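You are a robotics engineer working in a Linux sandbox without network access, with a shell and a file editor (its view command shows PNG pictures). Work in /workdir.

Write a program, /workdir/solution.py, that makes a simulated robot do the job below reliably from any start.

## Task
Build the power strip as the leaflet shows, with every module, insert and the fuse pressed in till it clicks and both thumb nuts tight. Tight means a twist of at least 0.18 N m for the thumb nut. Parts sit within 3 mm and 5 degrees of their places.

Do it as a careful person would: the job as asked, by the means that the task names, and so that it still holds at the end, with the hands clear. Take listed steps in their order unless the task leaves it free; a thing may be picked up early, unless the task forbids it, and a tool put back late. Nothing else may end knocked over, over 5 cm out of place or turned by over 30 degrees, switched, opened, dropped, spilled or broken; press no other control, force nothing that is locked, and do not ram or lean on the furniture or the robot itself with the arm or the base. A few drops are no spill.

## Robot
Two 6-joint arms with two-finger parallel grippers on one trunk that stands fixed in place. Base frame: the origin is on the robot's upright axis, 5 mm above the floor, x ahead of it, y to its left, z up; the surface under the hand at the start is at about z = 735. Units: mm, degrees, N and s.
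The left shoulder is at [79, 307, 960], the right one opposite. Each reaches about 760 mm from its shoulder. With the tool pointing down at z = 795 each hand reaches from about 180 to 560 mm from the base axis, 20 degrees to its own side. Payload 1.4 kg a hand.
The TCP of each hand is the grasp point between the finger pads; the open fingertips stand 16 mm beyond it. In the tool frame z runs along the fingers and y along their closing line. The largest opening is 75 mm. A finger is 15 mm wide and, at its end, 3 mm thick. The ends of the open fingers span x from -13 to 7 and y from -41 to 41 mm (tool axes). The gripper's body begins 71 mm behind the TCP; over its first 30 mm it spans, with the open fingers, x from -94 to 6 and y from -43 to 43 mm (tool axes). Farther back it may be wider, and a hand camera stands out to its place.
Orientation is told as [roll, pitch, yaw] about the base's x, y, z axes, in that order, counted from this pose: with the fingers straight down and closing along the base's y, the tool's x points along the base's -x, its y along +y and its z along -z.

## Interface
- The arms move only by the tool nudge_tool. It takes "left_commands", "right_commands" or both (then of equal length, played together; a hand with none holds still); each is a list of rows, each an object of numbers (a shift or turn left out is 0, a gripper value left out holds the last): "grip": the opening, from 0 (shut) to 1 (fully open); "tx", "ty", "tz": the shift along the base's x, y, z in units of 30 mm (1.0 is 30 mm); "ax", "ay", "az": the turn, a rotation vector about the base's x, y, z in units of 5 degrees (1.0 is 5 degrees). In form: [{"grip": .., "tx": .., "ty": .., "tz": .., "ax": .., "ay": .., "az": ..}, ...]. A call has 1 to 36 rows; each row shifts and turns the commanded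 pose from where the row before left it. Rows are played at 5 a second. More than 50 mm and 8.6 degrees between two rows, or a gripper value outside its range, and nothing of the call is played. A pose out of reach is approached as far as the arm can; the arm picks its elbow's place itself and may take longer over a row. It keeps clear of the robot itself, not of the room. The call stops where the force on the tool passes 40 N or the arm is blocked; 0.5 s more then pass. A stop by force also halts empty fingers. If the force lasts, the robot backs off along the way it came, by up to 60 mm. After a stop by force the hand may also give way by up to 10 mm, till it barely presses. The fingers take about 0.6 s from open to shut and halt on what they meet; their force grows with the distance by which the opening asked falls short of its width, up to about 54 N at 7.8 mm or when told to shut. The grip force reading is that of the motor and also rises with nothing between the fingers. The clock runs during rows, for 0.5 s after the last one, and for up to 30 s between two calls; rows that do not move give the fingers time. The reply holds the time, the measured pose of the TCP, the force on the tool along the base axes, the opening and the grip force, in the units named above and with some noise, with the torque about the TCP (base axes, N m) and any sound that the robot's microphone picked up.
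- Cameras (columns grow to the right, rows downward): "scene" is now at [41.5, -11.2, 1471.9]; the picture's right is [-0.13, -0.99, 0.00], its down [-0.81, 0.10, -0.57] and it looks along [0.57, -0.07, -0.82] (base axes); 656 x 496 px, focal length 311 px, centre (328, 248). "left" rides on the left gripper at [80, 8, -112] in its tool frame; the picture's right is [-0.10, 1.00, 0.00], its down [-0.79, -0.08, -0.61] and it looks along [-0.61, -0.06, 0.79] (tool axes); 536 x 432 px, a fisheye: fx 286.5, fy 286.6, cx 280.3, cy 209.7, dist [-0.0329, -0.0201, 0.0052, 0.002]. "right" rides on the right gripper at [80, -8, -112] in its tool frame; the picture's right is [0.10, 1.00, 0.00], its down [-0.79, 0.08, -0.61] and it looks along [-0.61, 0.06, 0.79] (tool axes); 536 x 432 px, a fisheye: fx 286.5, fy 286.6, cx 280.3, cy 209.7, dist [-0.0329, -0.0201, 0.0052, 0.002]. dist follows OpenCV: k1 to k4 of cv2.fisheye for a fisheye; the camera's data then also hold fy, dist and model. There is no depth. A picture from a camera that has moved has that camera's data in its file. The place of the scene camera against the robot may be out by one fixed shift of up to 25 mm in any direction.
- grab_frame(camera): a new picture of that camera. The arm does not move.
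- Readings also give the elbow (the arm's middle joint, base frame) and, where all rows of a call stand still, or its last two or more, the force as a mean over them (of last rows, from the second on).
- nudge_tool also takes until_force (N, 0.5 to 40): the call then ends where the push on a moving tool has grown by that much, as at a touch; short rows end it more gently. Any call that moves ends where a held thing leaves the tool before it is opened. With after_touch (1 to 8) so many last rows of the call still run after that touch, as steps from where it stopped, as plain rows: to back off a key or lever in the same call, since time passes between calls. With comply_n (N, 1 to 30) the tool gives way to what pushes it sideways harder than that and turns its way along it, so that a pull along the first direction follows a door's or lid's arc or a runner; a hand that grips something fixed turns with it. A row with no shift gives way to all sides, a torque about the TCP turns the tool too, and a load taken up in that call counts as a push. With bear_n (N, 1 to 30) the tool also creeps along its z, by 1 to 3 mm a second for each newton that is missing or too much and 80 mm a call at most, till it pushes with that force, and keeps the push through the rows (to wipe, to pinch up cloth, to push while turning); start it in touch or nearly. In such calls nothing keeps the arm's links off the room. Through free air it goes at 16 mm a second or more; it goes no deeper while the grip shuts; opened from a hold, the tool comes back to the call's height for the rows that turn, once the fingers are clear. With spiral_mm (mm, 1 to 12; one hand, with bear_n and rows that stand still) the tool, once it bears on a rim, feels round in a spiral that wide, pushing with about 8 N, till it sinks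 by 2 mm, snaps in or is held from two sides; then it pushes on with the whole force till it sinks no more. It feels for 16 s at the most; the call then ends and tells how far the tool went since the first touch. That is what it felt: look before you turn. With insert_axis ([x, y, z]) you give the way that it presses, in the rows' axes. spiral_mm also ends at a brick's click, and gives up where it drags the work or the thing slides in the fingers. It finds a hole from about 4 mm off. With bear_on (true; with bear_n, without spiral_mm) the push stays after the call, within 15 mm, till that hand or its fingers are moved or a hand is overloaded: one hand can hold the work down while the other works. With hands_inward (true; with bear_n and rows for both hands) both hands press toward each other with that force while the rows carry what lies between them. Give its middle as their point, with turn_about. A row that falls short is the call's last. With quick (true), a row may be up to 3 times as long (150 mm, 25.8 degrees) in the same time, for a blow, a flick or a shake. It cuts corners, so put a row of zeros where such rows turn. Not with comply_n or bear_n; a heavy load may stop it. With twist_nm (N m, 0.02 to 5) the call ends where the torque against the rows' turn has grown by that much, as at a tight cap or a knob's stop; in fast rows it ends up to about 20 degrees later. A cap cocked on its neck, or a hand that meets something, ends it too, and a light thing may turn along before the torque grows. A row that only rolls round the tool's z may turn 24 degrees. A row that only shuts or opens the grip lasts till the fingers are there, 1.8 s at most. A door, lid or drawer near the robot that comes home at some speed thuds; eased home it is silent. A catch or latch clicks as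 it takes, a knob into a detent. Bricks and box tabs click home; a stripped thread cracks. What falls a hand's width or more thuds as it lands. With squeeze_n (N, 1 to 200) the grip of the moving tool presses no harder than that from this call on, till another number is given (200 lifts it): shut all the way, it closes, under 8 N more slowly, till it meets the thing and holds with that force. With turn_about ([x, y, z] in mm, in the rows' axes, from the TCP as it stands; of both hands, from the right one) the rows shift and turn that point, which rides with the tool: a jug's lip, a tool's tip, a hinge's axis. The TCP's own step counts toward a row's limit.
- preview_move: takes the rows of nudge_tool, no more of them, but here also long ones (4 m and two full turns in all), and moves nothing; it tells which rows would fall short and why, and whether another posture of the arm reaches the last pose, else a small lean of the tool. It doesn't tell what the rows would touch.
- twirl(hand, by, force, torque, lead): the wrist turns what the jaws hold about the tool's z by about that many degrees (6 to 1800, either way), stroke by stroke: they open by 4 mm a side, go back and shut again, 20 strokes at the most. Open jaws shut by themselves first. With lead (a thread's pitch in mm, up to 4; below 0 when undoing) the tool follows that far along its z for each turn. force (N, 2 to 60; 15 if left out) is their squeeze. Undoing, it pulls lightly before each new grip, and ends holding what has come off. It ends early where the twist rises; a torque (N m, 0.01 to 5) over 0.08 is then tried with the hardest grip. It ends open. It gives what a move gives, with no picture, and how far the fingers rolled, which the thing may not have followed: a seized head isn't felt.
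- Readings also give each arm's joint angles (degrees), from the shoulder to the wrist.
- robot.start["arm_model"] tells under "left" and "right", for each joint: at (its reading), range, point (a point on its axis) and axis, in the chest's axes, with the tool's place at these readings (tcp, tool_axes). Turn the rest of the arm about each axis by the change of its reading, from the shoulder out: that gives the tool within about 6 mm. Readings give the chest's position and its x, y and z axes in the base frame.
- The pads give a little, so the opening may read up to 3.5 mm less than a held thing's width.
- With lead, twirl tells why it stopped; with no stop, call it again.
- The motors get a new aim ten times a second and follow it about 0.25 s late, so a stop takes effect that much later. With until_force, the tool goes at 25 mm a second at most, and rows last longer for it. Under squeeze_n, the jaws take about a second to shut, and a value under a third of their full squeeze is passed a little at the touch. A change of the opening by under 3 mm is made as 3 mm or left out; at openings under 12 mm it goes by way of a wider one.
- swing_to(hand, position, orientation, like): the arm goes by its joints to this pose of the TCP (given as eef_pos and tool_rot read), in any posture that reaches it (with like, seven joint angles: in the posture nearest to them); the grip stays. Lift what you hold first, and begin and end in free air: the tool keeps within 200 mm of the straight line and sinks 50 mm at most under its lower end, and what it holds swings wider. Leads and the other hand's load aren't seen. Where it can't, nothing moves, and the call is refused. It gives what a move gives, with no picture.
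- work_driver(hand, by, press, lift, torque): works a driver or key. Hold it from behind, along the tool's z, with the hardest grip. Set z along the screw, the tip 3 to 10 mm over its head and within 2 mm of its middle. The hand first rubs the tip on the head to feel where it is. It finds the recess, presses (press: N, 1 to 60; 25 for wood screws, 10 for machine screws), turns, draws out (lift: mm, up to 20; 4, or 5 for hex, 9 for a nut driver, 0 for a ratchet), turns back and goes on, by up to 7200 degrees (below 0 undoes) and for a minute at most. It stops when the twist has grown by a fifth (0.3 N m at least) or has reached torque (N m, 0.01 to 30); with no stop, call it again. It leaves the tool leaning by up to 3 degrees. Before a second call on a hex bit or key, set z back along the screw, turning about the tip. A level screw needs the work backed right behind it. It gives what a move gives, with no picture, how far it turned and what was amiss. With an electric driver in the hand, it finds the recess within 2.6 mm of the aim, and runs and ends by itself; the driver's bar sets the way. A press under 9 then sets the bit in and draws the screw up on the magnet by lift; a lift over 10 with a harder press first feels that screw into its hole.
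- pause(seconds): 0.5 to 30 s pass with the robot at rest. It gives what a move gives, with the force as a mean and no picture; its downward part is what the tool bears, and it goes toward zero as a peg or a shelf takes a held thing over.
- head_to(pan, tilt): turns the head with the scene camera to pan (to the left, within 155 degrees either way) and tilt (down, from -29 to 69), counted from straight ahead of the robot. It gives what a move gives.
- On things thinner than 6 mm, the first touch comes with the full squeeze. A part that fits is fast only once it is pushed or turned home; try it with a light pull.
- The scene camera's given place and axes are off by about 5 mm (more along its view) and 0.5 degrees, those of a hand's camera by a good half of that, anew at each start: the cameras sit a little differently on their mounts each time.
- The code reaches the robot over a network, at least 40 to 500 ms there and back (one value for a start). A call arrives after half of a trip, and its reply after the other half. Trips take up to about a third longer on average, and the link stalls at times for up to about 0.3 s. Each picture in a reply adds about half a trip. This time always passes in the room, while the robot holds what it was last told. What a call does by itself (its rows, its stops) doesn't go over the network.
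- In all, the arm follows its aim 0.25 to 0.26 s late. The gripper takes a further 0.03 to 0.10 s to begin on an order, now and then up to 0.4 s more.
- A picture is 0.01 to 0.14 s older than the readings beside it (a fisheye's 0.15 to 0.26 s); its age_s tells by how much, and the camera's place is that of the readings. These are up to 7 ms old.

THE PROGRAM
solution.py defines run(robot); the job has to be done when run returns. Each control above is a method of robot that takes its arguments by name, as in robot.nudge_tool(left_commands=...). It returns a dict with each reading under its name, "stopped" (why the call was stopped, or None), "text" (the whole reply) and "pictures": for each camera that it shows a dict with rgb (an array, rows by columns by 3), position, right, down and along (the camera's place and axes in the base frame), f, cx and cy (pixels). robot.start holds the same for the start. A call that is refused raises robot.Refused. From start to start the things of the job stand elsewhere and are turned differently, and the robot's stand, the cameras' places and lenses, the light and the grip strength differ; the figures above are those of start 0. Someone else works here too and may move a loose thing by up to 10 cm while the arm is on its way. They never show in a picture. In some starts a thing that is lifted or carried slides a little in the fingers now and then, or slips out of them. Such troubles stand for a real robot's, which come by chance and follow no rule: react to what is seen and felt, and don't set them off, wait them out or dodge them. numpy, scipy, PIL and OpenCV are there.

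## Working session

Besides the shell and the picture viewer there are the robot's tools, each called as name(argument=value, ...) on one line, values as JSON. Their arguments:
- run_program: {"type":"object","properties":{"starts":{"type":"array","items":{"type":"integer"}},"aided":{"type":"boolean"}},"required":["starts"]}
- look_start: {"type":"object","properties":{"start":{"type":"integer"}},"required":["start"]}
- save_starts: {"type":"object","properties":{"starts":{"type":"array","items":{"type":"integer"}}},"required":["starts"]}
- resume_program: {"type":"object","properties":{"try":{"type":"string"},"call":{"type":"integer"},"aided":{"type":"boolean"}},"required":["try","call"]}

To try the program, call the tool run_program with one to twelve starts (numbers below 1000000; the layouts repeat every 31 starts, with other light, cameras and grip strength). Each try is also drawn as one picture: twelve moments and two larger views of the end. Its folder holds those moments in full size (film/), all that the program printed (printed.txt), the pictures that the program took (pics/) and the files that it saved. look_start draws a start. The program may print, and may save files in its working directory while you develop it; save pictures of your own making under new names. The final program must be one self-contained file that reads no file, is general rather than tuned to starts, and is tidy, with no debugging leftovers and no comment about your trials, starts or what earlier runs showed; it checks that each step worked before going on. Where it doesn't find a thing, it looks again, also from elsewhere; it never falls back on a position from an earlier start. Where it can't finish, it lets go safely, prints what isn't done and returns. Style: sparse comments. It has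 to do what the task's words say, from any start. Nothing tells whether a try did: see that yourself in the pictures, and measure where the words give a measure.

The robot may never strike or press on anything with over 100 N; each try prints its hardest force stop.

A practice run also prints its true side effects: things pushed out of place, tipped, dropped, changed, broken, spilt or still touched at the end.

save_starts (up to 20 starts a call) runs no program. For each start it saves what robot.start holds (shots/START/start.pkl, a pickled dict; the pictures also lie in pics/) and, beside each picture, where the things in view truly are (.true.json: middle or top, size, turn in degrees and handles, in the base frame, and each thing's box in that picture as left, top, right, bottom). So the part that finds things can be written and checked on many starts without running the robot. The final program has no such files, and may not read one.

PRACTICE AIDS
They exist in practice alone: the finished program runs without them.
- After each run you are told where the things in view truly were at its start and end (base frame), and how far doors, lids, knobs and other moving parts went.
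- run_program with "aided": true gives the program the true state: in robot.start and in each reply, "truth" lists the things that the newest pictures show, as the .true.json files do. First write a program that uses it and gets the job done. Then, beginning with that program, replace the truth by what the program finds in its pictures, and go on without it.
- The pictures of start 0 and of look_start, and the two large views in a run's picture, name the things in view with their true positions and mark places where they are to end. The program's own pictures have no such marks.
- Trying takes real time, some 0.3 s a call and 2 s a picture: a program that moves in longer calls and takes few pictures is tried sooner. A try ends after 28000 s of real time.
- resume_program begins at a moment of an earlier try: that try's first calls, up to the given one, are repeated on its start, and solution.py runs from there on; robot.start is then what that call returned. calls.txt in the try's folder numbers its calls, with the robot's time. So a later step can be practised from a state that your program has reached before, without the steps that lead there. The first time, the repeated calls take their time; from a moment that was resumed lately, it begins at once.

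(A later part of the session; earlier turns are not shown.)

```bash
cd /workdir && cat src/k_job.py
```

```text
# ---------------------------------------------------------------- handling

ROUGH, FINE = np.array([1.2, 1.2, 1.3, 2, 2, 2]), np.array([0.5, 0.5, 1.5, 1, 1, 0.8])
GRIPPED = np.array([0.7, 0.3, 0.7, 0.6, 1.2, 0.6])  # how far a part may be off between the fingers


class Handling(Scout):
    """Takes parts up, puts them down and regrasps them."""

    def planner(self, *without):
        return Planner(self.belief, self.arms, self.relief(*without))

    def look(self, arm, *parts):
        """Takes a picture and learns from the channel and these parts; gives the fit of each."""
        view = self.picture(arm)
        return [self.belief.anchor(view, self.channel)] + [self.belief.verify(view, part) for part in parts]

    def face_channel(self, arm, *parts):
        if not self.look(arm, *parts)[0].good:
            raise Trouble("the channel isn't where it should be")

    def rise(self, arm, height=HOVER, **options):
        self.glide(arm, raised(self.tool(arm), height), rest=4, **options)

    def approach(self, part, arm, hold, gap):
        """Hovers over a tool pose that is given in a loose part's frame; gives that pose after a fresh look."""
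        planned = self.belief.pose(part) @ hold
        self.banned.append((arm, planned))
        self.travel(arm, raised(planned, HOVER), gap=gap, rest=4)
        self.confirm(self.picture(arm), part)
        tool = self.belief.pose(part) @ hold
        if np.abs(offset(planned, tool)).max() > 12:
            self.banned.pop()
            raise Trouble(f"the {part.kind} lies otherwise than planned")
        return tool

    def take(self, part, move):
        arm, belief = move.arm, self.belief
        tool = self.approach(part, arm, move.grasp, move.width + SPARE)
        back = unit(UP - tool[2, 1] * tool[:3, 1])
        self.glide(arm, shift(20 * back) @ tool)
        self.settle(arm, tool, ROUGH, shift(0, 0, 12), 3, back)
        arm.play(gap=0, rest=4)
        if abs(arm.gap + 0.65 - move.width) > 2 + move.skew / 2:
            raise Trouble(f"the fingers missed the {part.kind}")
        tool, ideal = self.tool(arm), inv(move.grasp)
        error = offset(np.eye(4), inv(tool) @ belief.pose(part) @ move.grasp) * [1, 0, 1, 0, 1, 0]
        belief.put(part, arm, tool @ moved(np.eye(4), error) @ ideal, GRIPPED * (1 + move.skew / 3))
        if not self.lift(part, HOVER + 15):
            raise Trouble(f"the {part.kind} is stuck in the channel")

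    def lift(self, part, height):
        """Raises a held part and gives whether it has come free. If the channel comes up with it, it is left there."""
        arm, tool = part.carrier, self.tool(part.carrier)
        if (np.abs(inv(self.belief.pose(self.channel)) @ self.belief.pose(part))[:2, 3] < [190, 10]).all():
            self.rise(arm, 25)
            if arm.force[2] < -5.5 or arm.force[2] < -3 and not self.look(arm)[0].good:
                self.glide(arm, tool)
                self.let_go(part, 7, self.channel)
                return False
        self.glide(arm, raised(tool, height), rest=4)
        return True

    def carry(self, part, pose, tolerances, back=UP):
        arm, tool = part.carrier, pose @ inv(part.local)
        self.glide(arm, shift(20 * back) @ tool)
        self.settle(arm, tool, tolerances, part.local, 2, back)

    def let_go(self, part, spare, onto=None):
        arm = part.carrier
        arm.relax()
        self.belief.put(part, onto, self.belief.pose(part), [1, 1, 1.5, 1.5, 1.5, 2])
        arm.play(gap=arm.gap + spare, rest=3)
        self.rise(arm)

    def put_down(self, part, pose):
        arm = part.carrier
        self.travel(arm, raised(pose, HOVER) @ inv(part.local), rest=4)
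        self.look(arm, part)
        self.carry(part, raised(pose, 5), ROUGH * [3, 3, 2, 1, 1, 1])
        if self.belief.pose(part)[2, 3] > pose[2, 3] + 11:
            self.ground[norm(GRID[..., :2] - pose[:2, 3], axis=-1) < 25] = Relief.CLUTTER
            raise Trouble(f"something is in the way of the {part.kind}")
        self.glide(arm, raised(pose, -2) @ inv(part.local), 2)
        self.let_go(part, SPARE)
        self.belief.put(part, None, shift(*self.belief.pose(part)[:2, 3] - pose[:2, 3], 0) @ pose, LYING)
        self.confirm(self.picture(arm), part)

    def fetch(self, kind, goals, force):
        """Gets a part of this kind into a hand, held so that it can go to a goal; gives the part and that goal."""
        for _ in range(8):
            while len(self.known(kind)) < KIT[kind]:
                self.seek(kind, [])
            loose = [part for part in self.known(kind) if not part.carrier]
            for part in loose:
                self.inspect(part)
            plans = [(self.planner(part).first_move(part, goals, force, self.banned), part) for part in loose]
            move, part = min(plans, key=lambda plan: plan[0].cost)
            doubtful = self.clutter(self.belief.pose(part)[:3, 3], extent(kind).max() / 2 + 28)
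            if move.cost < np.inf:
                self.take(part, move)
                if move.final:
                    return part, move.target
                self.put_down(part, move.target)
            elif doubtful.any():    # that may well be the part itself or its shadow
                self.ground[doubtful] = Relief.VOID
            else:
                self.draw_near(part)
        raise Trouble(f"the {kind} can't be turned the right way")

    def easiest(self, planner, tools, width, force, extra):
        """The cost, arm and tool pose of the best of some tool poses."""
        costs = np.array([planner.effort(arm, tools, width, force) for arm in self.arms]) + extra
        for arm, tool in self.banned:
            costs[self.arms.index(arm)] += 2 * alike(tools, tool)
        return costs.min(), self.arms[costs.min(1).argmin()], tools[costs.min(0).argmin()]

    def fingertips(self, planner, point, force):
        """The best way to set shut fingertips on a point."""
        leans = [turn(1, tilt) @ DOWN @ turn(2, roll) for tilt in range(0, 76, 8) for roll in (0, 90, 180, 270)]
        tools = (shift(point) @ YAWS[:, None] @ leans).reshape(-1, 4, 4)
        lowest = np.clip(-40 * tools[:, 2, :2], [-6, -2.5], [7, 2.5])
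        tools = tools @ shift(-np.c_[lowest, np.full(len(tools), 16)])
        return self.easiest(planner, tools, -SPARE, force, 4 * (1 + tools[:, 2, 2]))

    def draw_channel(self):
        """Pulls the channel nearer by a stud if its bays lie at the edge of reach; gives whether it has."""
        belief, channel = self.belief, self.channel
        riders = [part for part in belief.parts if part.carrier is channel]
        stud, pull = self.planner(channel, *riders).best_pull(belief.pose(channel))
        holds = (shift(stud, 0, 34) @ YAWS[:, None] @ turn(1, range(-64, 65, 8)) @ DOWN @ shift(0, 0, -9)).reshape(-1, 4, 4)
        cost, arm, tool = self.easiest(self.planner(), belief.pose(channel) @ holds, 16, 0, 0)
        if not pull or cost == np.inf:
            return False
        hold = inv(belief.pose(channel)) @ tool
        self.banned.append((arm, tool))
        self.travel(arm, raised(tool, HOVER), gap=32, rest=4)
        self.face_channel(arm)
        start = belief.pose(channel)
        self.glide(arm, raised(start @ hold, 20))
        self.settle(arm, start @ hold, 2 * ROUGH, shift(0, 0, 12), 2)
        arm.play(gap=0, rest=4)
        if not 3 < arm.gap < 8:
            raise Trouble("the fingers missed the stud")
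        tool, way = self.tool(arm), unit((swung(start, stud, pull) - start)[:3, 3])
        for lead in range(10, pull + 50, 10):
            self.bear(arm, [shift(lead * way) @ tool], 12 * UP, way)
            come = (self.tool(arm) - tool)[:3, 3] @ way
            if come > pull - 5:
                break
        belief.put(channel, None, swung(start, stud, come), 2 * LYING)
        arm.relax()
        arm.play(gap=32, rest=3)
        self.rise(arm)
        self.face_channel(arm)
        return True

    def draw_near(self, part):
        """Slides a part that can't be grasped into easier reach, with shut fingertips over its far edge or on its top."""
        belief, relief = self.belief, self.relief(part)
        middle, steps = middle_of(part.kind, belief.scale, belief.pose(part)), np.arange(0, 81, 10)[:, None]

        def worth(way):
            cells, end = relief.cell(middle + steps[2:] * way * 1.3), middle + steps[-1] * way
            brink = Relief.VOID <= relief.maps[cells][-1, 0] - belief.table < 0
            return min(relief.room[cells].min(), 40) - np.hypot(end[0] - 400, abs(end[1]) - 220) / 2 - 50 * brink

        way = max(YAWS[:, :3, 0], key=worth)
        corners = apply(belief.pose(part), belief.body(part).corners()) - middle
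        top, rear, planner = middle + corners[:, 2].max() * UP, (corners @ way).min() * way, self.planner(part)
        hooking = self.fingertips(planner, top + rear - 8 * way - 7 * UP, 0)
        dragging = self.fingertips(planner, top + 0.6 * rear * (part.kind not in MODULES) + 4 * UP, 0)    # small parts roll
        (cost, arm, tool), force = (hooking, 0) if hooking[0] < dragging[0] + 5 else (dragging, 4)
        if cost == np.inf:
            raise Trouble(f"no hand can reach the {part.kind}")
        tool = self.approach(part, arm, inv(belief.pose(part)) @ tool, PEEP)
        self.glide(arm, raised(tool, 16), gap=0)
        self.settle(arm, tool, 2 * ROUGH, shift(0, 0, 16), 2)
        self.lose(part)
        self.traces[part.kind] += 60 * way
        for tools in ([tool], shift(steps * way) @ tool):
            self.bear(arm, tools, 16 * UP, -force * UP)
        arm.relax()
        self.rise(arm)

    def recover(self):
        """Gets the hands empty and clear after a trouble."""
        for arm in set(self.arms) - self.parked:
            part = self.load(arm)
            if part and arm.gap < 4:
                self.lose(part)
            arm.relax()
            arm.play(gap=0 if self.load(arm) or arm.gap < 4 else arm.gap + 6, rest=3, squeeze_n=200)
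            if self.load(arm):
                self.lift(part, HOVER)
            else:
                self.rise(arm)
        if self.channel in self.belief.parts:
            self.check_channel()
        for part in filter(None, map(self.load, self.arms)):
            planner, arm = self.planner(part), part.carrier
            stages, costs = planner.stages(part.kind, rests(part.kind, self.belief.scale))
            costs = np.minimum(costs, 20) + np.minimum(planner.effort(arm, stages @ inv(part.local), arm.gap), 60)
            costs += (3 if part.kind == "fuse" else 12) * (1 - stages[:, 2, 2]) ** 2
            self.put_down(part, stages[costs.argmin()])


# ---------------------------------------------------------------- the job

SEATED = np.array([0.5, 0.4, 1.2, 0.4, 0.4, 0.4])   # how far a part may be off in its seat
WIGGLE = np.array([(0, 0, 0), (1, 0, 1), (-1, 0, -1), (0, 1, 0), (0, -1, 0), (0, 0, 0)])     # along x and y, about z
NUT_TWIST = 0.3     # N m, well over what counts as tight, as the reading is rough


@dataclass(eq=False)
class Seat:
    """A part's place on the channel. The other heights count from there."""
    kind: str
    x: float
    z: float
    rim: float          # where the part first meets a rim
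    inside: float       # where it has surely entered
    drops: tuple        # where the fingers may leave it
    push: float         # the force with which it is put in
    slant: float = 0.0  # it comes in at this slant along the channel, to keep off its neighbour
    part: Part = None
    done: bool = False
    twists: tuple = ()  # what the twist read while a nut ran freely
    turns: float = 0.0
    snug: bool = False


def leaflet_steps():
    return ([Seat(kind, (bay - 2.5) * BAY, FLOOR, WALL_TOP - FLOOR, 7.3, (0,), 10, 0.27 * (bay > 0))
             for bay, kind in enumerate(MODULES)]
            + [Seat("end block", side * STUD_X, FLOOR, STUD_TOP - FLOOR, 7, (0, 24), 3) for side in (-1, 1)]
            + [Seat("fuse", -2.5 * BAY, FLOOR + 16, 20, 12, (9,), 7)]
            + [Seat(kind, 2.5 * BAY + side * POCKET_X, FLOOR + 20, 16, 8, (6,), 5)
               for kind, side in (("blue insert", -1), ("yellow insert", 1))]
            + [Seat("cover", 0, 20.5, 22.6, 8, (0,), 5)]
            + [Seat("nut", side * STUD_X, 41.2, 14.4, 9.5, (6,), 4) for side in (-1, 1)])


class Assembly(Handling):
    """Carries out the leaflet's steps."""

    def __init__(self, robot):
        super().__init__(robot)
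        self.seats = leaflet_steps()

    def build(self):
        self.survey()
        for seat in self.seats:
            self.persist(self.install, seat)
        self.persist(self.tighten, self.seats[-2])   # drawing down the second nut can ease the first

    def withdraw(self):
        """Ends with both hands empty and out of the way."""
        for attempt in range(3):
            with contextlib.suppress(Trouble):
                if attempt or not all(seat.done for seat in self.seats):
                    self.recover()
                for arm in self.arms:
                    self.park(arm)
                return

    def persist(self, step, seat, attempts=12):
        self.banned, seat.done = [], False
        self.listen()
        for arm in self.arms:
            arm.berth = BERTH
        for left in reversed(range(attempts)):
            try:
                if left < attempts - 1:
                    self.recover()
                step(seat)
                seat.done = True
                return
            except Trouble as trouble:
                print(f"{seat.kind}: {trouble}")
                if not left:
                    raise

    def install(self, seat):
        if not self.occupant(seat):
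            if seat.kind in MODULES and self.draw_channel():
                self.draw_channel()
            self.insert(seat)
        seat.part = self.occupant(seat)
        if not seat.turns:
            self.admit(seat)
        if seat.kind == "nut":
            self.tighten(seat)
        elif (seat.kind in MODULES or self.hosts(seat)) and not self.clicked():
            self.poke(seat)

    def occupant(self, seat):
        """The part that has been left on the channel for a seat, if any."""
        taken = [other.part for other in self.seats if other is not seat]
        return next((part for part in self.known(seat.kind) if part.carrier is self.channel and part not in taken), None)

    def hosts(self, seat):
        """The seats of the module that a fuse or an insert goes into: one or none."""
        return [other for other in self.seats[:6] if other.z < seat.z and abs(other.x - seat.x) < BAY / 3]

    def home(self, seat, like=None):
        """The pose of a part that is home in its seat, turned the way that is most like another pose."""
        base, place = self.channel, np.array([seat.x, 0, seat.z])
        for host in self.hosts(seat):
            base, place = host.part, place - [host.x, 0, host.z]
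        poses = self.belief.pose(base) @ shift(place * self.belief.scale) @ twins(seat.kind)
        return poses[0 if like is None else (poses[:, :3, 0] @ like[:3, 0]).argmax()]

    def height(self, part, goal):
        return self.belief.pose(part)[2, 3] - goal[2, 3]

    def sideways(self, seat):
        return self.belief.pose(self.channel)[:3, 0] * seat.slant

    def over(self, seat, goal, height):
        """The pose of a part that is so high on its way in."""
        return shift(self.sideways(seat) * max(height - seat.rim, 0)) @ raised(goal, height)

    def lower(self, seat, part, goal, depth):
        """Goes down, from the rim on in short steps, till the held part is stopped or is less than so high."""
        heights = np.arange(seat.rim * self.belief.scale + 17, depth - 11, -4)
        aims = self.run_up(part.carrier, [self.over(seat, goal, height) @ inv(part.local) for height in heights])
        for leg, height in zip(np.split(aims, range(10, len(aims), 2)), heights[6::2]):
            part.carrier.play(leg)
            if not depth < self.height(part, goal) < height + 4:
                break

    def press(self, part, goal, force, wiggle=WIGGLE[:1]):
        tools = raised(goal, self.height(part, goal)) @ turn(2, 3 * wiggle[:, 2]) @ inv(part.local)
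        self.bear(part.carrier, tools, part.local[:3, 3], force * (0.45 * wiggle[:, :2] @ goal[:3, :2].T - UP))

    def press_home(self, part, goal, forces):
        """Presses harder and harder till there is a click; gives whether there was one."""
        with contextlib.suppress(Trouble):
            for force in forces:
                if self.clicked() or norm(part.carrier.force) > forces[-1]:
                    break
                self.press(part, goal, force)
            part.carrier.relax()
        return self.clicked()

    def aim_at(self, seat, arm, *parts):
        """Looks at a seat from where the hand is, and at these parts."""
        self.face_channel(arm, *(host.part for host in self.hosts(seat)), *parts)

    def insert(self, seat):
        """Fetches a part and leaves it in its seat; a module is pressed home while it is held."""
        scale, module = self.belief.scale, seat in self.seats[:6]
        goals = [(raised(self.home(seat), drop * scale), 8 * rank) for rank, drop in enumerate(seat.drops)]
        part, target = self.fetch(seat.kind, goals, MOST_FORCE if module else seat.push)
        arm, rim, drop = part.carrier, seat.rim * scale, target[2, 3] - self.home(seat)[2, 3]
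        self.travel(arm, self.over(seat, self.home(seat, target), rim + 50) @ inv(part.local), rest=4)
        self.aim_at(seat, arm, part)
        self.listen()
        for effort in range(4):
            self.carry(part, self.over(seat, self.home(seat, target), rim + 22), FINE, UP + self.sideways(seat))
            self.aim_at(seat, arm, part)
            goal = self.home(seat, target)
            if self.enter(seat, part, goal, max(seat.inside * scale * (1 + effort / 15), drop * 1.125), effort):
                if module:
                    self.press_home(part, goal, np.arange(13, MOST_FORCE + 1, 3))
                elif self.height(part, goal) > drop + 4:
                    self.press(part, goal, 3)
                if not module or self.clicked() or self.height(part, goal) < 2.5 + 2 * effort:
                    return self.let_go(part, 7, self.channel)
                if not self.lift(part, rim + 15):
                    return
        raise Trouble(f"the {seat.kind} doesn't find its way in")

    def enter(self, seat, part, goal, inside, effort):
        """Pecks round the goal, with more effort wider and harder, till the held part sinks to the height that counts as inside.

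        The spots spread most along the line of sight, as that is where the camera errs."""
        arm, belief = part.carrier, self.belief
        sight = turn(2, bearing((goal - self.tool(arm) @ belief.mounts[arm])[:3, 3]))[:3, :3] * [1.6, 0.75, 0]
        wiggle = WIGGLE if seat.kind in ("end block", "cover", "nut") else WIGGLE[:1]
        for peck in range(6 + 3 * effort):
            spot = shift(sight @ turn(2, 137.5 * peck + 90 * effort)[:3, 0] * (0.4 + 0.1 * effort) * np.sqrt(peck)) @ goal
            self.lower(seat, part, spot, inside)
            height, before = self.height(part, goal), np.inf
            self.correct(arm, shift(offset(belief.pose(part), self.over(seat, spot, height))[:3]) @ self.tool(arm))
            while inside < height < before - 2.5 and not self.clicked():
                self.press(part, spot, seat.push * (1 + effort / 5), wiggle)
                height, before = self.height(part, goal), height
            if height <= inside and norm((belief.pose(part) - goal)[:2, 3]) < 6 or self.clicked():
                return True
            arm.relax()
            self.glide(arm, self.over(seat, goal, max(height, seat.rim) + 10) @ inv(part.local))
        return False

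    def gauge(self, seat, view):
        """How high a part stands over its seat, as far as a view shows it there."""
        belief, part = self.belief, seat.part
        belief.anchor(view, self.channel)
        goal, others = self.home(seat, belief.pose(part)), belief.bodies(part)
        heights = np.arange(0, seat.inside + 11, 2.5)
        fits = [refine(view, belief.body(part).at(raised(goal, height)), stiffness(SEATED), others, (3, 2)) for height in heights]
        belief.put(part, self.channel, raised(goal, heights[np.argmax([fit.merit for fit in fits])]), SEATED)
        return self.height(part, goal) if belief.measure(view, part, 0.55).good else np.inf

    def admit(self, seat):
        """Makes sure that a part has clicked or is seen far enough in its seat; if not, it counts as loose again."""
        belief, part, proud = self.belief, seat.part, 3 if seat.kind in ("end block", "cover") else seat.rim - 3.5
        height, tried = 0 if self.clicked() else np.inf, []
        for arm in set(self.arms) - self.parked if height else ():
            height, tried = self.gauge(seat, self.picture(arm)), [self.tool(arm)]
        while height > proud and len(tried) < 3:
            top = apply(self.home(seat), [extent(seat.kind) * [0.4, 0, 1]])
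            height = self.gauge(seat, self.peer(top, 200, tried, directions=YAWS[:, :3, :3] @ unit([1, 0, -1.3])))
        if height > proud:
            self.unseat(seat)
            raise Trouble(f"the {seat.kind} doesn't sit in its place")
        belief.put(part, self.channel, raised(self.home(seat, belief.pose(part)), height * (height > 3)), SEATED)

    def unseat(self, seat):
        self.belief.put(seat.part, None, self.belief.pose(seat.part), [2, 2, 3, 3, 3, 3])
        seat.part = None

    def poke(self, seat):
        """Presses a part home with shut fingertips. A module that doesn't click even so has to come out again."""
        top = apply(self.home(seat), extent(seat.kind)[2] * self.belief.scale * UP)
        cost, arm, tool = self.fingertips(self.planner(seat.part), top, MOST_FORCE)
        if cost == np.inf:
            raise Trouble(f"no hand can press the {seat.kind}")
        self.banned.append((arm, tool))
        tips = Part(seat.kind, inv(tool) @ self.home(seat), arm)
        self.travel(arm, raised(tool, HOVER), gap=PEEP, rest=4)
        self.aim_at(seat, arm)
        arm.play(gap=0, rest=2)
        self.lower(seat, tips, self.home(seat), -5)
        if not self.press_home(tips, self.home(seat), np.arange(7, MOST_FORCE + 4, 3)):
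            if seat.kind in MODULES:
                self.unseat(seat)
            raise Trouble(f"the {seat.kind} doesn't click")
        self.admit(seat)
        self.rise(arm)

    def stroke(self, seat):
        """The arm and the tool poses, from a nut's seat, of the best clockwise stroke that a hand can give it."""
        planner, width = self.planner(seat.part), extent("nut")[0] * self.belief.scale
        best = 0, None, ()
        for arm, tilt in itertools.product(self.arms, range(-56, 37, 8)):
            arc = shift(11 * UP) @ turn(2, np.arange(540, 0, -7.5)) @ turn(1, tilt) @ DOWN @ shift(0, 0, BITE - 16)
            worth = 1 / (3 + planner.effort(arm, self.home(seat) @ arc, width - 6))
            runs, count = ndimage.label(worth > 0.55 * worth.max())
            for run in range(1, count + 1):
                span = np.flatnonzero(runs == run)
                ends = span[(np.abs(arc[span, 0, 1]) < 0.85) | (seat.x < 0)]    # where open fingers are clear of the inserts
                span = np.arange(ends[0], ends[-1] + 1) if len(ends) > 4 else span[:5]
                best = max(best, (worth[span].sum(), arm, arc[span]), key=lambda way: way[0])
        if len(best[2]) < 4:
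            raise Trouble("no hand can turn the nut")
        return best[1:]

    def tighten(self, seat):
        """Runs a nut down with a grip so light that it slips at the end, then twists it tight with a hard one."""
        belief, (arm, arc) = self.belief, self.stroke(seat)
        opening, turns = extent("nut")[0] * belief.scale + 11, (len(arc) - 1) * 7.5 / 360
        self.travel(arm, raised(self.home(seat) @ arc[0], HOVER), gap=opening, rest=4)
        self.aim_at(seat, arm)
        self.glide(arm, raised(self.home(seat) @ arc[0], 20))
        for count in range(int(12 / turns)):
            tools = self.home(seat) @ arc
            self.settle(arm, tools[0], ROUGH * 1.5, shift(0, 0, 12), 2)
            if norm(((self.tool(arm) - tools[0]) @ shift(0, 0, 12))[:3, 3]) > 7:
                raise Trouble("the fingers don't get round the nut")
            path, back = (np.array([belief.joints(arm, raised(tool, height)) for tool in tools]) for height in (0, 16))
            tight = self.wring(seat, arm, path) if seat.snug or seat.turns > 9 else self.spin(seat, arm, path)
            seat.turns += turns
            arm.relax()
            arm.play(gap=opening, rest=1, squeeze_n=200)
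            belief.put(seat.part, self.channel, raised(self.home(seat), max(0, 6 - seat.turns)), SEATED)
            if tight:
                return self.rise(arm)
            back = back[norm(path - arm.q, axis=1).argmin()::-1]
            arm.follow(np.r_[[arm.q], back[:1], back], rest=1)
            if count % 3 == 2:
                self.aim_at(seat, arm)
        seat.turns, seat.twists, seat.snug = 0, (), False
        raise Trouble("the nut doesn't get tight")

    def spin(self, seat, arm, path):
        """Gives a nut a whole stroke with a light grip, and notes if it resists or slips. It isn't tight after that."""
        arm.play(gap=0, rest=1, squeeze_n=22)
        seat.snug = bool(seat.twists)
        with contextlib.suppress(Trouble):
            arm.follow(path + strain(arm.side, path, 12 * UP, -3 * UP) * (seat.turns < 1.2))
            seat.snug = len(seat.twists) > 2 and arm.twist > np.median(seat.twists) + 0.1
            seat.twists += (arm.twist,) * (len(seat.twists) < 7)
        return False

    def wring(self, seat, arm, path):
        """Turns a nut on in small steps with a hard grip; gives whether it has got tight."""
        arm.play(gap=0, rest=3)
        twists, lead = [np.median(seat.twists or 0.08)], drag(arm.side, path[0]) * np.sign(path[1] - path[0])
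        for aim in np.linspace(path[:-1], path[1:], 3, axis=1)[:, 1:].reshape(-1, 6):
            arm.play([aim + lead], rest=1)
            twists.append(arm.twist)
            seat.snug = np.mean(twists[-2:]) > twists[0] + NUT_TWIST
            if seat.snug:
                break
        return seat.snug


def run(robot):
    job = Assembly(robot)
    try:
        job.build()
    except Exception as trouble:    # whatever it is, the hands still have to let go
        print(f"Giving up: {trouble}")
    job.withdraw()
    undone = [seat.kind for seat in job.seats if not seat.done]
    print("Not done: " + ", ".join(undone) if undone else "The power strip is built.")
```

run_program(starts=[179,180,182,183,184,185,186,187,188,189,190,191], aided=true)

```text
start 179: the program ran to its end; ended at 2564 s after 930 calls; force stops 0; side effects: none; picture: runs/061_start179/film.png
truly, at the start (base frame, mm): module channel middle [575.0, -37.0, 767.0], turned -96.0 degrees; end block middle [624.0, 311.0, 754.0], turned 79.0 degrees; end block middle [780.0, -224.0, 754.0], turned -73.0 degrees; strip cover middle [458.0, -43.0, 750.0], turned -94.0 degrees; fuse module middle [579.0, -313.0, 757.0], turned 51.0 degrees; mains module middle [445.0, 406.0, 757.0], turned -41.0 degrees; mains module middle [497.0, -426.0, 757.0], turned 37.0 degrees; mains module middle [392.0, -459.0, 757.0], turned -35.0 degrees; charger module middle [393.0, 201.0, 757.0], turned 51.0 degrees; data module middle [585.0, 225.0, 757.0], turned -163.0 degrees; data insert middle [661.0, 413.0, 747.0], turned 37.0 degrees; data insert middle [515.0, 197.0, 747.0], turned -125.0 degrees; fuse carrier middle [364.0, -94.0, 747.0], turned 120.0 degrees; thumb nut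 middle [362.0, 123.0, 747.0], turned -68.0 degrees; thumb nut middle [403.0, -290.0, 747.0], turned 106.0 degrees; fuse block middle [408.0, -359.0, 749.0], turned -93.0 degrees
truly, at the end (base frame, mm): module channel middle [563.0, -33.0, 767.0], turned -90.0 degrees; end block middle [562.0, -198.0, 760.0], turned -90.0 degrees; strip cover middle [562.0, -33.0, 770.0], turned -90.0 degrees; fuse module middle [563.0, 89.0, 763.0], turned 90.0 degrees; mains module middle [563.0, 40.0, 763.0], turned 90.0 degrees; mains module middle [563.0, -9.0, 763.0], turned 90.0 degrees; mains module middle [563.0, -58.0, 764.0], turned 90.0 degrees; charger module middle [562.0, -107.0, 763.0], turned 90.0 degrees; data module middle [562.0, -155.0, 763.0], turned -90.0 degrees; data insert middle [562.0, -144.0, 780.0], turned -90.0 degrees; data insert middle [562.0, -167.0, 780.0], turned -90.0 degrees; fuse carrier middle [563.0, 89.0, 778.0], turned -124.0 degrees; thumb nut middle [563.0, 131.0, 788.0], turned -88.0 degrees; thumb nut middle [562.0, -198.0, 788.0], turned -166.0 degrees; visiting cards middle [402.0, -559.0, 749.0], turned 3.0 degrees; fuse block middle [408.0, -359.0, 749.0], turned -93.0 degrees
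white module: the white module isn't where it should be
end block: the left arm stopped short: stopped in row 3 (left hand): the held thing left the tool; the commanded pose is now the measured one

start 180: the program ran to its end; ended at 2175 s after 818 calls; force stops 0; side effects: none; picture: runs/061_start180/film.png
truly, at the start (base frame, mm): module channel middle [425.0, -28.0, 759.0], turned -90.0 degrees; end block middle [519.0, 354.0, 747.0], turned -167.0 degrees; end block middle [360.0, -440.0, 747.0], turned -178.0 degrees; strip cover middle [321.0, -117.0, 742.0], turned -87.0 degrees; fuse module middle [509.0, -350.0, 750.0], turned 14.0 degrees; mains module middle [208.0, 291.0, 750.0], turned -103.0 degrees; mains module middle [697.0, -295.0, 750.0], turned 158.0 degrees; mains module middle [427.0, -369.0, 750.0], turned -31.0 degrees; charger module middle [430.0, 409.0, 750.0], turned -4.0 degrees; data module middle [287.0, 397.0, 750.0], turned 68.0 degrees; data insert middle [386.0, 254.0, 740.0], turned 93.0 degrees; data insert middle [353.0, 186.0, 740.0], turned 18.0 degrees; fuse carrier middle [260.0, -328.0, 740.0], turned 37.0 degrees; thumb nut middle [202.0, 46.0, 740.0], turned -34.0 degrees; thumb nut middle [248.0, -113.0, 740.0], turned 20.0 degrees; fuse block middle [337.0, -357.0, 742.0], turned -84.0 degrees
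truly, at the end (base frame, mm): module channel middle [424.0, -29.0, 759.0], turned -91.0 degrees; end block middle [420.0, -188.0, 753.0], turned 89.0 degrees; strip cover middle [424.0, -29.0, 763.0], turned -91.0 degrees; fuse module middle [427.0, 90.0, 756.0], turned 89.0 degrees; mains module middle [424.0, -52.0, 756.0], turned -91.0 degrees; mains module middle [425.0, -5.0, 756.0], turned -91.0 degrees; mains module middle [426.0, 42.0, 756.0], turned 89.0 degrees; charger module middle [423.0, -100.0, 756.0], turned -91.0 degrees; data module middle [422.0, -147.0, 756.0], turned -92.0 degrees; data insert middle [422.0, -136.0, 773.0], turned -91.0 degrees; data insert middle [421.0, -158.0, 773.0], turned -91.0 degrees; fuse carrier middle [427.0, 90.0, 770.0], turned 139.0 degrees; thumb nut middle [421.0, -189.0, 780.0], turned 114.0 degrees; thumb nut middle [428.0, 131.0, 780.0], turned -150.0 degrees; visiting cards middle [363.0, -555.0, 742.0], turned 12.0 degrees; fuse block middle [337.0, -357.0, 742.0], turned -84.0 degrees
cover: the cover doesn't sit in its place
cover: the cover lies otherwise than planned

start 182: the program ran to its end; ended at 2043 s after 773 calls; force stops 0; side effects: none; picture: runs/061_start182/film.png
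truly, at the start (base frame, mm): module channel middle [445.0, 143.0, 768.0], turned 82.0 degrees; end block middle [285.0, 434.0, 754.0], turned -106.0 degrees; end block middle [214.0, 27.0, 754.0], turned 29.0 degrees; strip cover middle [294.0, 193.0, 750.0], turned -92.0 degrees; fuse module middle [260.0, -56.0, 758.0], turned 132.0 degrees; mains module middle [674.0, 325.0, 758.0], turned -86.0 degrees; mains module middle [265.0, -275.0, 758.0], turned 98.0 degrees; mains module middle [433.0, -111.0, 758.0], turned 149.0 degrees; charger module middle [513.0, 564.0, 758.0], turned -128.0 degrees; data module middle [484.0, 420.0, 758.0], turned 3.0 degrees; data insert middle [288.0, 513.0, 746.0], turned -52.0 degrees; data insert middle [412.0, 452.0, 746.0], turned 118.0 degrees; fuse carrier middle [541.0, -106.0, 747.0], turned -11.0 degrees; thumb nut middle [256.0, -142.0, 747.0], turned 100.0 degrees; thumb nut middle [545.0, 132.0, 747.0], turned -46.0 degrees; fuse block middle [299.0, -204.0, 762.0], turned -92.0 degrees
truly, at the end (base frame, mm): module channel middle [444.0, 142.0, 768.0], turned 83.0 degrees; end block middle [422.0, -28.0, 761.0], turned 83.0 degrees; strip cover middle [444.0, 143.0, 771.0], turned -97.0 degrees; fuse module middle [428.0, 17.0, 764.0], turned 83.0 degrees; mains module middle [447.0, 167.0, 764.0], turned -97.0 degrees; mains module middle [441.0, 117.0, 764.0], turned -97.0 degrees; mains module middle [434.0, 67.0, 764.0], turned 83.0 degrees; charger module middle [453.0, 217.0, 764.0], turned -97.0 degrees; data module middle [459.0, 268.0, 764.0], turned 83.0 degrees; data insert middle [458.0, 256.0, 782.0], turned 83.0 degrees; data insert middle [461.0, 279.0, 782.0], turned 84.0 degrees;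 fuse carrier middle [428.0, 17.0, 779.0], turned -40.0 degrees; thumb nut middle [423.0, -27.0, 790.0], turned -34.0 degrees; thumb nut middle [465.0, 311.0, 790.0], turned 76.0 degrees; visiting cards middle [295.0, -404.0, 749.0], turned 4.0 degrees; welcome box lid flap middle [375.0, -531.0, 740.0], turned to 0.0 degrees (shut 90.0, open 0.0)
truly, parts that move: welcome box lid flap turns from 90 (shut) to 0 (open) degrees: 0 at the start, 0 to 0 on the way, 0 at the end
white module: the white module isn't where it should be

start 183: the program ran to its end; ended at 2081 s after 817 calls; force stops 1, the hardest at 40 N; side effects: none; picture: runs/061_start183/film.png
truly, at the start (base frame, mm): module channel middle [482.0, -48.0, 768.0], turned -96.0 degrees; end block middle [509.0, 220.0, 756.0], turned 97.0 degrees; end block middle [589.0, -407.0, 756.0], turned 41.0 degrees; strip cover middle [372.0, -90.0, 751.0], turned -97.0 degrees; fuse module middle [510.0, -573.0, 759.0], turned -119.0 degrees; mains module middle [334.0, 213.0, 759.0], turned -19.0 degrees; mains module middle [465.0, -355.0, 759.0], turned 34.0 degrees; mains module middle [325.0, -320.0, 759.0], turned 147.0 degrees; charger module middle [669.0, 216.0, 759.0], turned 46.0 degrees; data module middle [398.0, 276.0, 759.0], turned 66.0 degrees; data insert middle [582.0, 243.0, 749.0], turned -69.0 degrees; data insert middle [421.0, 172.0, 749.0], turned -179.0 degrees; fuse carrier middle [417.0, -274.0, 749.0], turned -97.0 degrees; thumb nut middle [603.0, 37.0, 749.0], turned -153.0 degrees; thumb nut middle [394.0, -332.0, 749.0], turned 176.0 degrees; fuse block middle [318.0, -411.0, 751.0], turned -99.0 degrees
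truly, at the end (base frame, mm): module channel middle [480.0, -48.0, 768.0], turned -97.0 degrees; end block middle [463.0, -204.0, 762.0], turned 83.0 degrees; strip cover middle [480.0, -49.0, 771.0], turned -97.0 degrees; fuse module middle [493.0, 67.0, 765.0], turned -97.0 degrees; mains module middle [488.0, 21.0, 765.0], turned -97.0 degrees; mains module middle [483.0, -25.0, 765.0], turned 83.0 degrees; mains module middle [478.0, -71.0, 765.0], turned -97.0 degrees; charger module middle [472.0, -117.0, 765.0], turned 84.0 degrees; data module middle [467.0, -164.0, 765.0], turned -97.0 degrees; data insert middle [468.0, -153.0, 781.0], turned -98.0 degrees; data insert middle [466.0, -174.0, 781.0], turned -97.0 degrees; fuse carrier middle [493.0, 67.0, 778.0], turned 75.0 degrees; thumb nut middle [498.0, 107.0, 788.0], turned -155.0 degrees; thumb nut middle [463.0, -204.0, 788.0], turned 108.0 degrees; fuse block middle [318.0, -411.0, 751.0], turned -99.0 degrees; visiting cards middle [293.0, -609.0, 751.0], turned -3.0 degrees
end block: the end block isn't where it should be

start 184: the program ran to its end; ended at 2311 s after 885 calls; force stops 0; side effects: none; picture: runs/061_start184/film.png
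truly, at the start (base frame, mm): module channel middle [522.0, 61.0, 764.0], turned -94.0 degrees; end block middle [431.0, 299.0, 750.0], turned 155.0 degrees; end block middle [601.0, -180.0, 750.0], turned 156.0 degrees; strip cover middle [392.0, 53.0, 746.0], turned -84.0 degrees; fuse module middle [340.0, -363.0, 754.0], turned 178.0 degrees; mains module middle [620.0, 408.0, 754.0], turned -81.0 degrees; mains module middle [332.0, -231.0, 754.0], turned 88.0 degrees; mains module middle [566.0, -335.0, 754.0], turned 107.0 degrees; charger module middle [403.0, 428.0, 754.0], turned 67.0 degrees; data module middle [279.0, 119.0, 754.0], turned 87.0 degrees; data insert middle [305.0, 277.0, 742.0], turned -39.0 degrees; data insert middle [301.0, 339.0, 742.0], turned 175.0 degrees; fuse carrier middle [473.0, -199.0, 743.0], turned -131.0 degrees; thumb nut middle [598.0, 319.0, 743.0], turned 29.0 degrees; thumb nut middle [318.0, -78.0, 743.0], turned -75.0 degrees; fuse block middle [406.0, -301.0, 745.0], turned -83.0 degrees
truly, at the end (base frame, mm): module channel middle [521.0, 61.0, 764.0], turned -94.0 degrees; end block middle [510.0, -108.0, 757.0], turned -94.0 degrees; strip cover middle [521.0, 62.0, 767.0], turned -93.0 degrees; fuse module middle [528.0, 187.0, 760.0], turned -93.0 degrees; mains module middle [525.0, 137.0, 760.0], turned -93.0 degrees; mains module middle [522.0, 86.0, 760.0], turned 86.0 degrees; mains module middle [519.0, 36.0, 761.0], turned -94.0 degrees; charger module middle [516.0, -14.0, 760.0], turned -93.0 degrees; data module middle [513.0, -65.0, 760.0], turned -94.0 degrees; data insert middle [513.0, -53.0, 777.0], turned -94.0 degrees; data insert middle [512.0, -76.0, 777.0], turned -94.0 degrees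; fuse carrier middle [528.0, 187.0, 775.0], turned -112.0 degrees; thumb nut middle [510.0, -109.0, 786.0], turned 8.0 degrees; thumb nut middle [531.0, 231.0, 786.0], turned 46.0 degrees; visiting cards middle [436.0, -499.0, 745.0], turned 13.0 degrees; fuse block middle [406.0, -301.0, 745.0], turned -83.0 degrees

start 185: the program ran to its end; ended at 2683 s after 972 calls; force stops 0; side effects: none; picture: runs/061_start185/film.png
truly, at the start (base frame, mm): module channel middle [505.0, -8.0, 765.0], turned -123.0 degrees; end block middle [510.0, 361.0, 754.0], turned -94.0 degrees; end block middle [387.0, -308.0, 754.0], turned -152.0 degrees; strip cover middle [360.0, 33.0, 749.0], turned -100.0 degrees; fuse module middle [264.0, -189.0, 757.0], turned -94.0 degrees; mains module middle [363.0, 416.0, 757.0], turned 25.0 degrees; mains module middle [486.0, -292.0, 757.0], turned -100.0 degrees; mains module middle [299.0, -430.0, 757.0], turned 28.0 degrees; charger module middle [660.0, 307.0, 757.0], turned -121.0 degrees; data module middle [493.0, 296.0, 757.0], turned -15.0 degrees; data insert middle [432.0, 328.0, 747.0], turned 36.0 degrees; data insert middle [297.0, 93.0, 747.0], turned 112.0 degrees; fuse carrier middle [372.0, -375.0, 747.0], turned -112.0 degrees; thumb nut middle [614.0, 184.0, 747.0], turned -54.0 degrees; thumb nut middle [487.0, -232.0, 747.0], turned -99.0 degrees; fuse block middle [288.0, -314.0, 749.0], turned -101.0 degrees
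truly, at the end (base frame, mm): module channel middle [480.0, 6.0, 765.0], turned -113.0 degrees; end block middle [420.0, -133.0, 759.0], turned -114.0 degrees; strip cover middle [480.0, 6.0, 768.0], turned -113.0 degrees; fuse module middle [524.0, 109.0, 762.0], turned 66.0 degrees; mains module middle [506.0, 67.0, 762.0], turned -113.0 degrees; mains module middle [489.0, 26.0, 762.0], turned -114.0 degrees; mains module middle [471.0, -15.0, 762.0], turned 66.0 degrees; charger module middle [453.0, -56.0, 762.0], turned -113.0 degrees; data module middle [435.0, -97.0, 762.0], turned -114.0 degrees; data insert middle [440.0, -87.0, 778.0], turned -114.0 degrees; data insert middle [431.0, -106.0, 778.0], turned 66.0 degrees; fuse carrier middle [524.0, 109.0, 775.0], turned -140.0 degrees; thumb nut middle [540.0, 144.0, 785.0], turned -23.0 degrees; thumb nut middle [420.0, -133.0, 785.0], turned 20.0 degrees; visiting cards middle [254.0, -512.0, 749.0], turned -5.0 degrees; paper clips middle [386.0, -543.0, 750.0], turned -21.0 degrees
fuse module: the left arm stopped short: stopped in row 7 (left hand): the held thing left the tool; the commanded pose is now the measured one
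fuse module: the left arm stopped short: stopped in row 12 (left hand): the held thing left the tool; the commanded pose is now the measured one

start 186: the program ran to its end; ended at 2209 s after 925 calls; force stops 0; side effects: none; picture: runs/061_start186/film.png
truly, at the start (base frame, mm): module channel middle [518.0, -61.0, 763.0], turned 81.0 degrees; end block middle [716.0, 186.0, 750.0], turned 8.0 degrees; end block middle [457.0, -378.0, 750.0], turned -5.0 degrees; strip cover middle [396.0, -25.0, 745.0], turned 76.0 degrees; fuse module middle [567.0, -393.0, 753.0], turned -158.0 degrees; mains module middle [409.0, 356.0, 753.0], turned -162.0 degrees; mains module middle [437.0, -286.0, 753.0], turned -107.0 degrees; mains module middle [342.0, -509.0, 753.0], turned -78.0 degrees; charger module middle [537.0, 338.0, 753.0], turned -111.0 degrees; data module middle [429.0, 269.0, 753.0], turned 148.0 degrees; data insert middle [297.0, -103.0, 742.0], turned 119.0 degrees; data insert middle [540.0, 207.0, 742.0], turned -115.0 degrees; fuse carrier middle [461.0, -512.0, 743.0], turned -94.0 degrees; thumb nut middle [328.0, 1.0, 742.0], turned -17.0 degrees; thumb nut middle [347.0, -337.0, 742.0], turned -175.0 degrees; fuse block middle [336.0, -416.0, 745.0], turned -99.0 degrees
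truly, at the end (base frame, mm): module channel middle [517.0, -61.0, 763.0], turned 81.0 degrees; end block middle [543.0, 102.0, 756.0], turned -99.0 degrees; end block middle [490.0, -223.0, 756.0], turned -99.0 degrees; strip cover middle [516.0, -61.0, 766.0], turned 81.0 degrees; fuse module middle [497.0, -181.0, 759.0], turned -99.0 degrees; mains module middle [521.0, -37.0, 759.0], turned 81.0 degrees; mains module middle [513.0, -85.0, 759.0], turned -99.0 degrees; mains module middle [505.0, -133.0, 759.0], turned 81.0 degrees; charger module middle [528.0, 12.0, 759.0], turned 81.0 degrees; data module middle [536.0, 60.0, 759.0], turned 81.0 degrees; data insert middle [534.0, 49.0, 776.0], turned 81.0 degrees; data insert middle [538.0, 71.0, 776.0], turned 81.0 degrees; fuse carrier middle [497.0, -181.0, 773.0], turned -110.0 degrees; thumb nut middle [490.0, -224.0, 784.0], turned 2.0 degrees; thumb nut middle [543.0, 102.0, 784.0], turned -36.0 degrees; fuse block middle [336.0, -416.0, 745.0], turned -99.0 degrees

start 187: the program ran to its end; ended at 1368 s after 513 calls; force stops 6, the hardest at 44 N; side effects: none; picture: runs/061_start187/film.png
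truly, at the start (base frame, mm): module channel middle [499.0, 116.0, 759.0], turned -73.0 degrees; end block middle [413.0, 418.0, 747.0], turned 168.0 degrees; end block middle [400.0, -49.0, 747.0], turned 64.0 degrees; strip cover middle [360.0, 174.0, 742.0], turned 97.0 degrees; fuse module middle [317.0, -140.0, 750.0], turned 131.0 degrees; mains module middle [238.0, 399.0, 750.0], turned 144.0 degrees; mains module middle [495.0, -344.0, 750.0], turned -99.0 degrees; mains module middle [573.0, -253.0, 750.0], turned 111.0 degrees; charger module middle [365.0, 505.0, 750.0], turned 61.0 degrees; data module middle [239.0, 487.0, 750.0], turned 100.0 degrees; data insert middle [598.0, 550.0, 740.0], turned 88.0 degrees; data insert middle [442.0, 482.0, 740.0], turned 77.0 degrees; fuse carrier middle [455.0, -258.0, 740.0], turned 175.0 degrees; thumb nut middle [215.0, 209.0, 740.0], turned 43.0 degrees; thumb nut middle [312.0, -40.0, 740.0], turned 13.0 degrees; fuse block middle [385.0, -239.0, 742.0], turned -82.0 degrees
truly, at the end (base frame, mm): module channel middle [499.0, 116.0, 759.0], turned -73.0 degrees; end block middle [453.0, 265.0, 753.0], turned -73.0 degrees; end block middle [544.0, -32.0, 753.0], turned 108.0 degrees; strip cover middle [360.0, 174.0, 742.0], turned 97.0 degrees; fuse module middle [465.0, 226.0, 755.0], turned 106.0 degrees; mains module middle [479.0, 182.0, 756.0], turned 107.0 degrees; mains module middle [492.0, 138.0, 755.0], turned -74.0 degrees; mains module middle [505.0, 94.0, 756.0], turned -73.0 degrees; charger module middle [519.0, 51.0, 756.0], turned -73.0 degrees; data module middle [532.0, 6.0, 755.0], turned -73.0 degrees; data insert middle [760.0, 458.0, 746.0], turned -52.0 degrees; data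 insert middle [442.0, 482.0, 740.0], turned 77.0 degrees; fuse carrier middle [465.0, 226.0, 769.0], turned -122.0 degrees; thumb nut middle [215.0, 209.0, 740.0], turned 43.0 degrees; thumb nut middle [312.0, -40.0, 740.0], turned 13.0 degrees; visiting cards middle [416.0, -437.0, 761.0], turned 14.0 degrees
fuse module: the left arm stopped short: stopped in row 9 (left hand): the held thing left the tool; the commanded pose is now the measured one
blue insert: the left arm stopped short: stopped in row 14 (left hand): the held thing left the tool; the commanded pose is now the measured one
blue insert: the left arm stopped short: stopped in row 16 (left hand): the force on the tool passed its limit at 44 N (the readings are from after the stop); the commanded pose is now the measured one
blue insert: the left arm stopped short: stopped in row 36 (left hand): the force on the tool passed its limit at 41 N (the readings are from after the stop); the commanded pose is now the measured one
blue insert: the left arm stopped short: stopped in row 8 (left hand): the force on the tool passed its limit at 40 N (the readings are from after the stop); the commanded pose is now the measured one
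blue insert: the left arm stopped short: stopped in row 11 (left hand): the force on the tool passed its limit at 40 N (the readings are from after the stop); the commanded pose is now the measured one
blue insert: the left arm stopped short: stopped in row 14 (left hand): the force on the tool passed its limit at 40 N (the readings are from after the stop); the commanded pose is now the measured one
blue insert: the left arm stopped short: stopped in row 19 (left hand): the force on the tool passed its limit at 40 N (the readings are from after the stop); the commanded pose is now the measured one

start 188: the program ran to its end; ended at 2127 s after 809 calls; force stops 0; side effects: none; picture: runs/061_start188/film.png
truly, at the start (base frame, mm): module channel middle [435.0, -65.0, 763.0], turned -92.0 degrees; end block middle [237.0, -70.0, 750.0], turned -121.0 degrees; end block middle [520.0, -215.0, 750.0], turned 8.0 degrees; strip cover middle [334.0, -71.0, 745.0], turned -92.0 degrees; fuse module middle [379.0, -460.0, 753.0], turned 89.0 degrees; mains module middle [416.0, 206.0, 753.0], turned 113.0 degrees; mains module middle [381.0, -365.0, 753.0], turned -127.0 degrees; mains module middle [574.0, -387.0, 753.0], turned -44.0 degrees; charger module middle [498.0, 366.0, 753.0], turned 141.0 degrees; data module middle [389.0, 335.0, 753.0], turned -58.0 degrees; data insert middle [520.0, 107.0, 741.0], turned -79.0 degrees; data insert middle [601.0, 238.0, 741.0], turned 22.0 degrees; fuse carrier middle [239.0, -279.0, 742.0], turned 123.0 degrees; thumb nut middle [513.0, -74.0, 741.0], turned 145.0 degrees; thumb nut middle [250.0, -221.0, 741.0], turned -104.0 degrees; fuse block middle [287.0, -398.0, 744.0], turned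 -93.0 degrees
truly, at the end (base frame, mm): module channel middle [435.0, -65.0, 763.0], turned -92.0 degrees; end block middle [429.0, -240.0, 756.0], turned 88.0 degrees; strip cover middle [434.0, -64.0, 766.0], turned -92.0 degrees; fuse module middle [439.0, 64.0, 759.0], turned -92.0 degrees; mains module middle [434.0, -91.0, 759.0], turned -92.0 degrees; mains module middle [435.0, -39.0, 759.0], turned -92.0 degrees; mains module middle [437.0, 13.0, 760.0], turned 88.0 degrees; charger module middle [432.0, -143.0, 760.0], turned 88.0 degrees; data module middle [430.0, -194.0, 759.0], turned -92.0 degrees; data insert middle [431.0, -183.0, 777.0], turned -92.0 degrees; data insert middle [430.0, -206.0, 777.0], turned -92.0 degrees; fuse carrier middle [439.0, 64.0, 774.0], turned 165.0 degrees; thumb nut middle [429.0, -240.0, 786.0], turned -60.0 degrees; thumb nut middle [440.0, 110.0, 786.0], turned 113.0 degrees; fuse block middle [287.0, -398.0, 744.0], turned -93.0 degrees; visiting cards middle [283.0, -598.0, 744.0], turned 3.0 degrees

start 189: the program ran to its end; ended at 3260 s after 961 calls; force stops 0; side effects: none; picture: runs/061_start189/film.png
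truly, at the start (base frame, mm): 
truly, at the end (base frame, mm): 
white module: the white module isn't where it should be
charger: the left arm stopped short: stopped in row 9 (left hand): the held thing left the tool; the commanded pose is now the measured one

start 190: the program ran to its end; ended at 2627 s after 1030 calls; force stops 0; side effects: none; picture: runs/061_start190/film.png
truly, at the start (base frame, mm): module channel middle [575.0, 131.0, 766.0], turned -73.0 degrees; end block middle [564.0, 399.0, 754.0], turned 83.0 degrees; end block middle [402.0, -112.0, 754.0], turned 53.0 degrees; strip cover middle [451.0, 100.0, 750.0], turned -82.0 degrees; fuse module middle [794.0, -253.0, 757.0], turned 140.0 degrees; mains module middle [437.0, 325.0, 757.0], turned 178.0 degrees; mains module middle [608.0, -273.0, 757.0], turned 174.0 degrees; mains module middle [646.0, -171.0, 757.0], turned -107.0 degrees; charger module middle [462.0, 432.0, 757.0], turned 149.0 degrees; data module middle [370.0, 143.0, 757.0], turned -115.0 degrees; data insert middle [364.0, 345.0, 747.0], turned 179.0 degrees; data insert middle [626.0, 457.0, 747.0], turned 18.0 degrees; fuse carrier middle [472.0, -191.0, 748.0], turned -10.0 degrees; thumb nut middle [467.0, -131.0, 747.0], turned 167.0 degrees; thumb nut middle [358.0, 274.0, 747.0], turned 35.0 degrees; fuse block middle [507.0, -306.0, 749.0], turned -80.0 degrees
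truly, at the end (base frame, mm): module channel middle [566.0, 135.0, 766.0], turned -77.0 degrees; end block middle [600.0, -12.0, 760.0], turned 103.0 degrees; strip cover middle [567.0, 135.0, 769.0], turned -77.0 degrees; fuse module middle [542.0, 244.0, 762.0], turned 102.0 degrees; mains module middle [552.0, 200.0, 762.0], turned 103.0 degrees; mains module middle [562.0, 157.0, 762.0], turned 102.0 degrees; mains module middle [571.0, 113.0, 762.0], turned -77.0 degrees; charger module middle [581.0, 69.0, 762.0], turned 103.0 degrees; data module middle [591.0, 26.0, 762.0], turned -77.0 degrees; data insert middle [589.0, 36.0, 778.0], turned 103.0 degrees; data insert middle [593.0, 16.0, 778.0], turned 103.0 degrees; fuse carrier middle [542.0, 244.0, 776.0], turned -109.0 degrees; thumb nut middle [600.0, -13.0, 788.0], turned 83.0 degrees; thumb nut middle [533.0, 282.0, 785.0], turned 84.0 degrees; visiting cards middle [546.0, -502.0, 750.0], turned 16.0 degrees; fuse block middle [507.0, -306.0, 749.0], turned -80.0 degrees
end block: the end block doesn't sit in its place
end block: the fingers missed the end block
end block: the end block doesn't sit in its place
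end block: the channel isn't where it should be

start 191: the program ran to its end; ended at 2185 s after 869 calls; force stops 0; side effects: none; picture: runs/061_start191/film.png
truly, at the start (base frame, mm): module channel middle [470.0, 6.0, 770.0], turned -106.0 degrees; end block middle [628.0, 205.0, 759.0], turned 176.0 degrees; end block middle [474.0, -218.0, 759.0], turned 55.0 degrees; strip cover middle [363.0, 28.0, 754.0], turned -108.0 degrees; fuse module middle [472.0, -301.0, 761.0], turned -18.0 degrees; mains module middle [543.0, 327.0, 761.0], turned -31.0 degrees; mains module middle [543.0, -159.0, 761.0], turned -125.0 degrees; mains module middle [380.0, -302.0, 761.0], turned -141.0 degrees; charger module middle [463.0, 306.0, 761.0], turned 86.0 degrees; data module middle [502.0, 431.0, 761.0], turned 151.0 degrees; data insert middle [390.0, 252.0, 751.0], turned 0.0 degrees; data insert middle [453.0, 232.0, 751.0], turned 56.0 degrees; fuse carrier middle [262.0, -211.0, 752.0], turned -141.0 degrees; thumb nut middle [323.0, -174.0, 752.0], turned 172.0 degrees; thumb nut middle [278.0, -44.0, 752.0], turned 167.0 degrees; fuse block middle [291.0, -310.0, 754.0], turned -103.0 degrees
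truly, at the end (base frame, mm): module channel middle [468.0, 6.0, 770.0], turned -107.0 degrees; end block middle [424.0, -140.0, 764.0], turned 74.0 degrees; strip cover middle [468.0, 6.0, 773.0], turned -107.0 degrees; fuse module middle [500.0, 113.0, 767.0], turned 74.0 degrees; mains module middle [488.0, 70.0, 767.0], turned -107.0 degrees; mains module middle [475.0, 27.0, 767.0], turned -107.0 degrees; mains module middle [462.0, -16.0, 767.0], turned -107.0 degrees; charger module middle [449.0, -59.0, 767.0], turned -106.0 degrees; data module middle [436.0, -102.0, 767.0], turned -107.0 degrees; data insert middle [439.0, -92.0, 783.0], turned 73.0 degrees; data insert middle [433.0, -112.0, 783.0], turned -107.0 degrees; fuse carrier middle [500.0, 113.0, 780.0], turned 62.0 degrees; thumb nut middle [425.0, -140.0, 790.0], turned -131.0 degrees; thumb nut middle [512.0, 151.0, 790.0], turned 163.0 degrees; visiting cards middle [252.0, -506.0, 754.0], turned -7.0 degrees; paper clips middle [382.0, -541.0, 754.0], turned -23.0 degrees
fuse module: the fuse module isn't where it should be
yellow insert: the fingers missed the yellow insert
```

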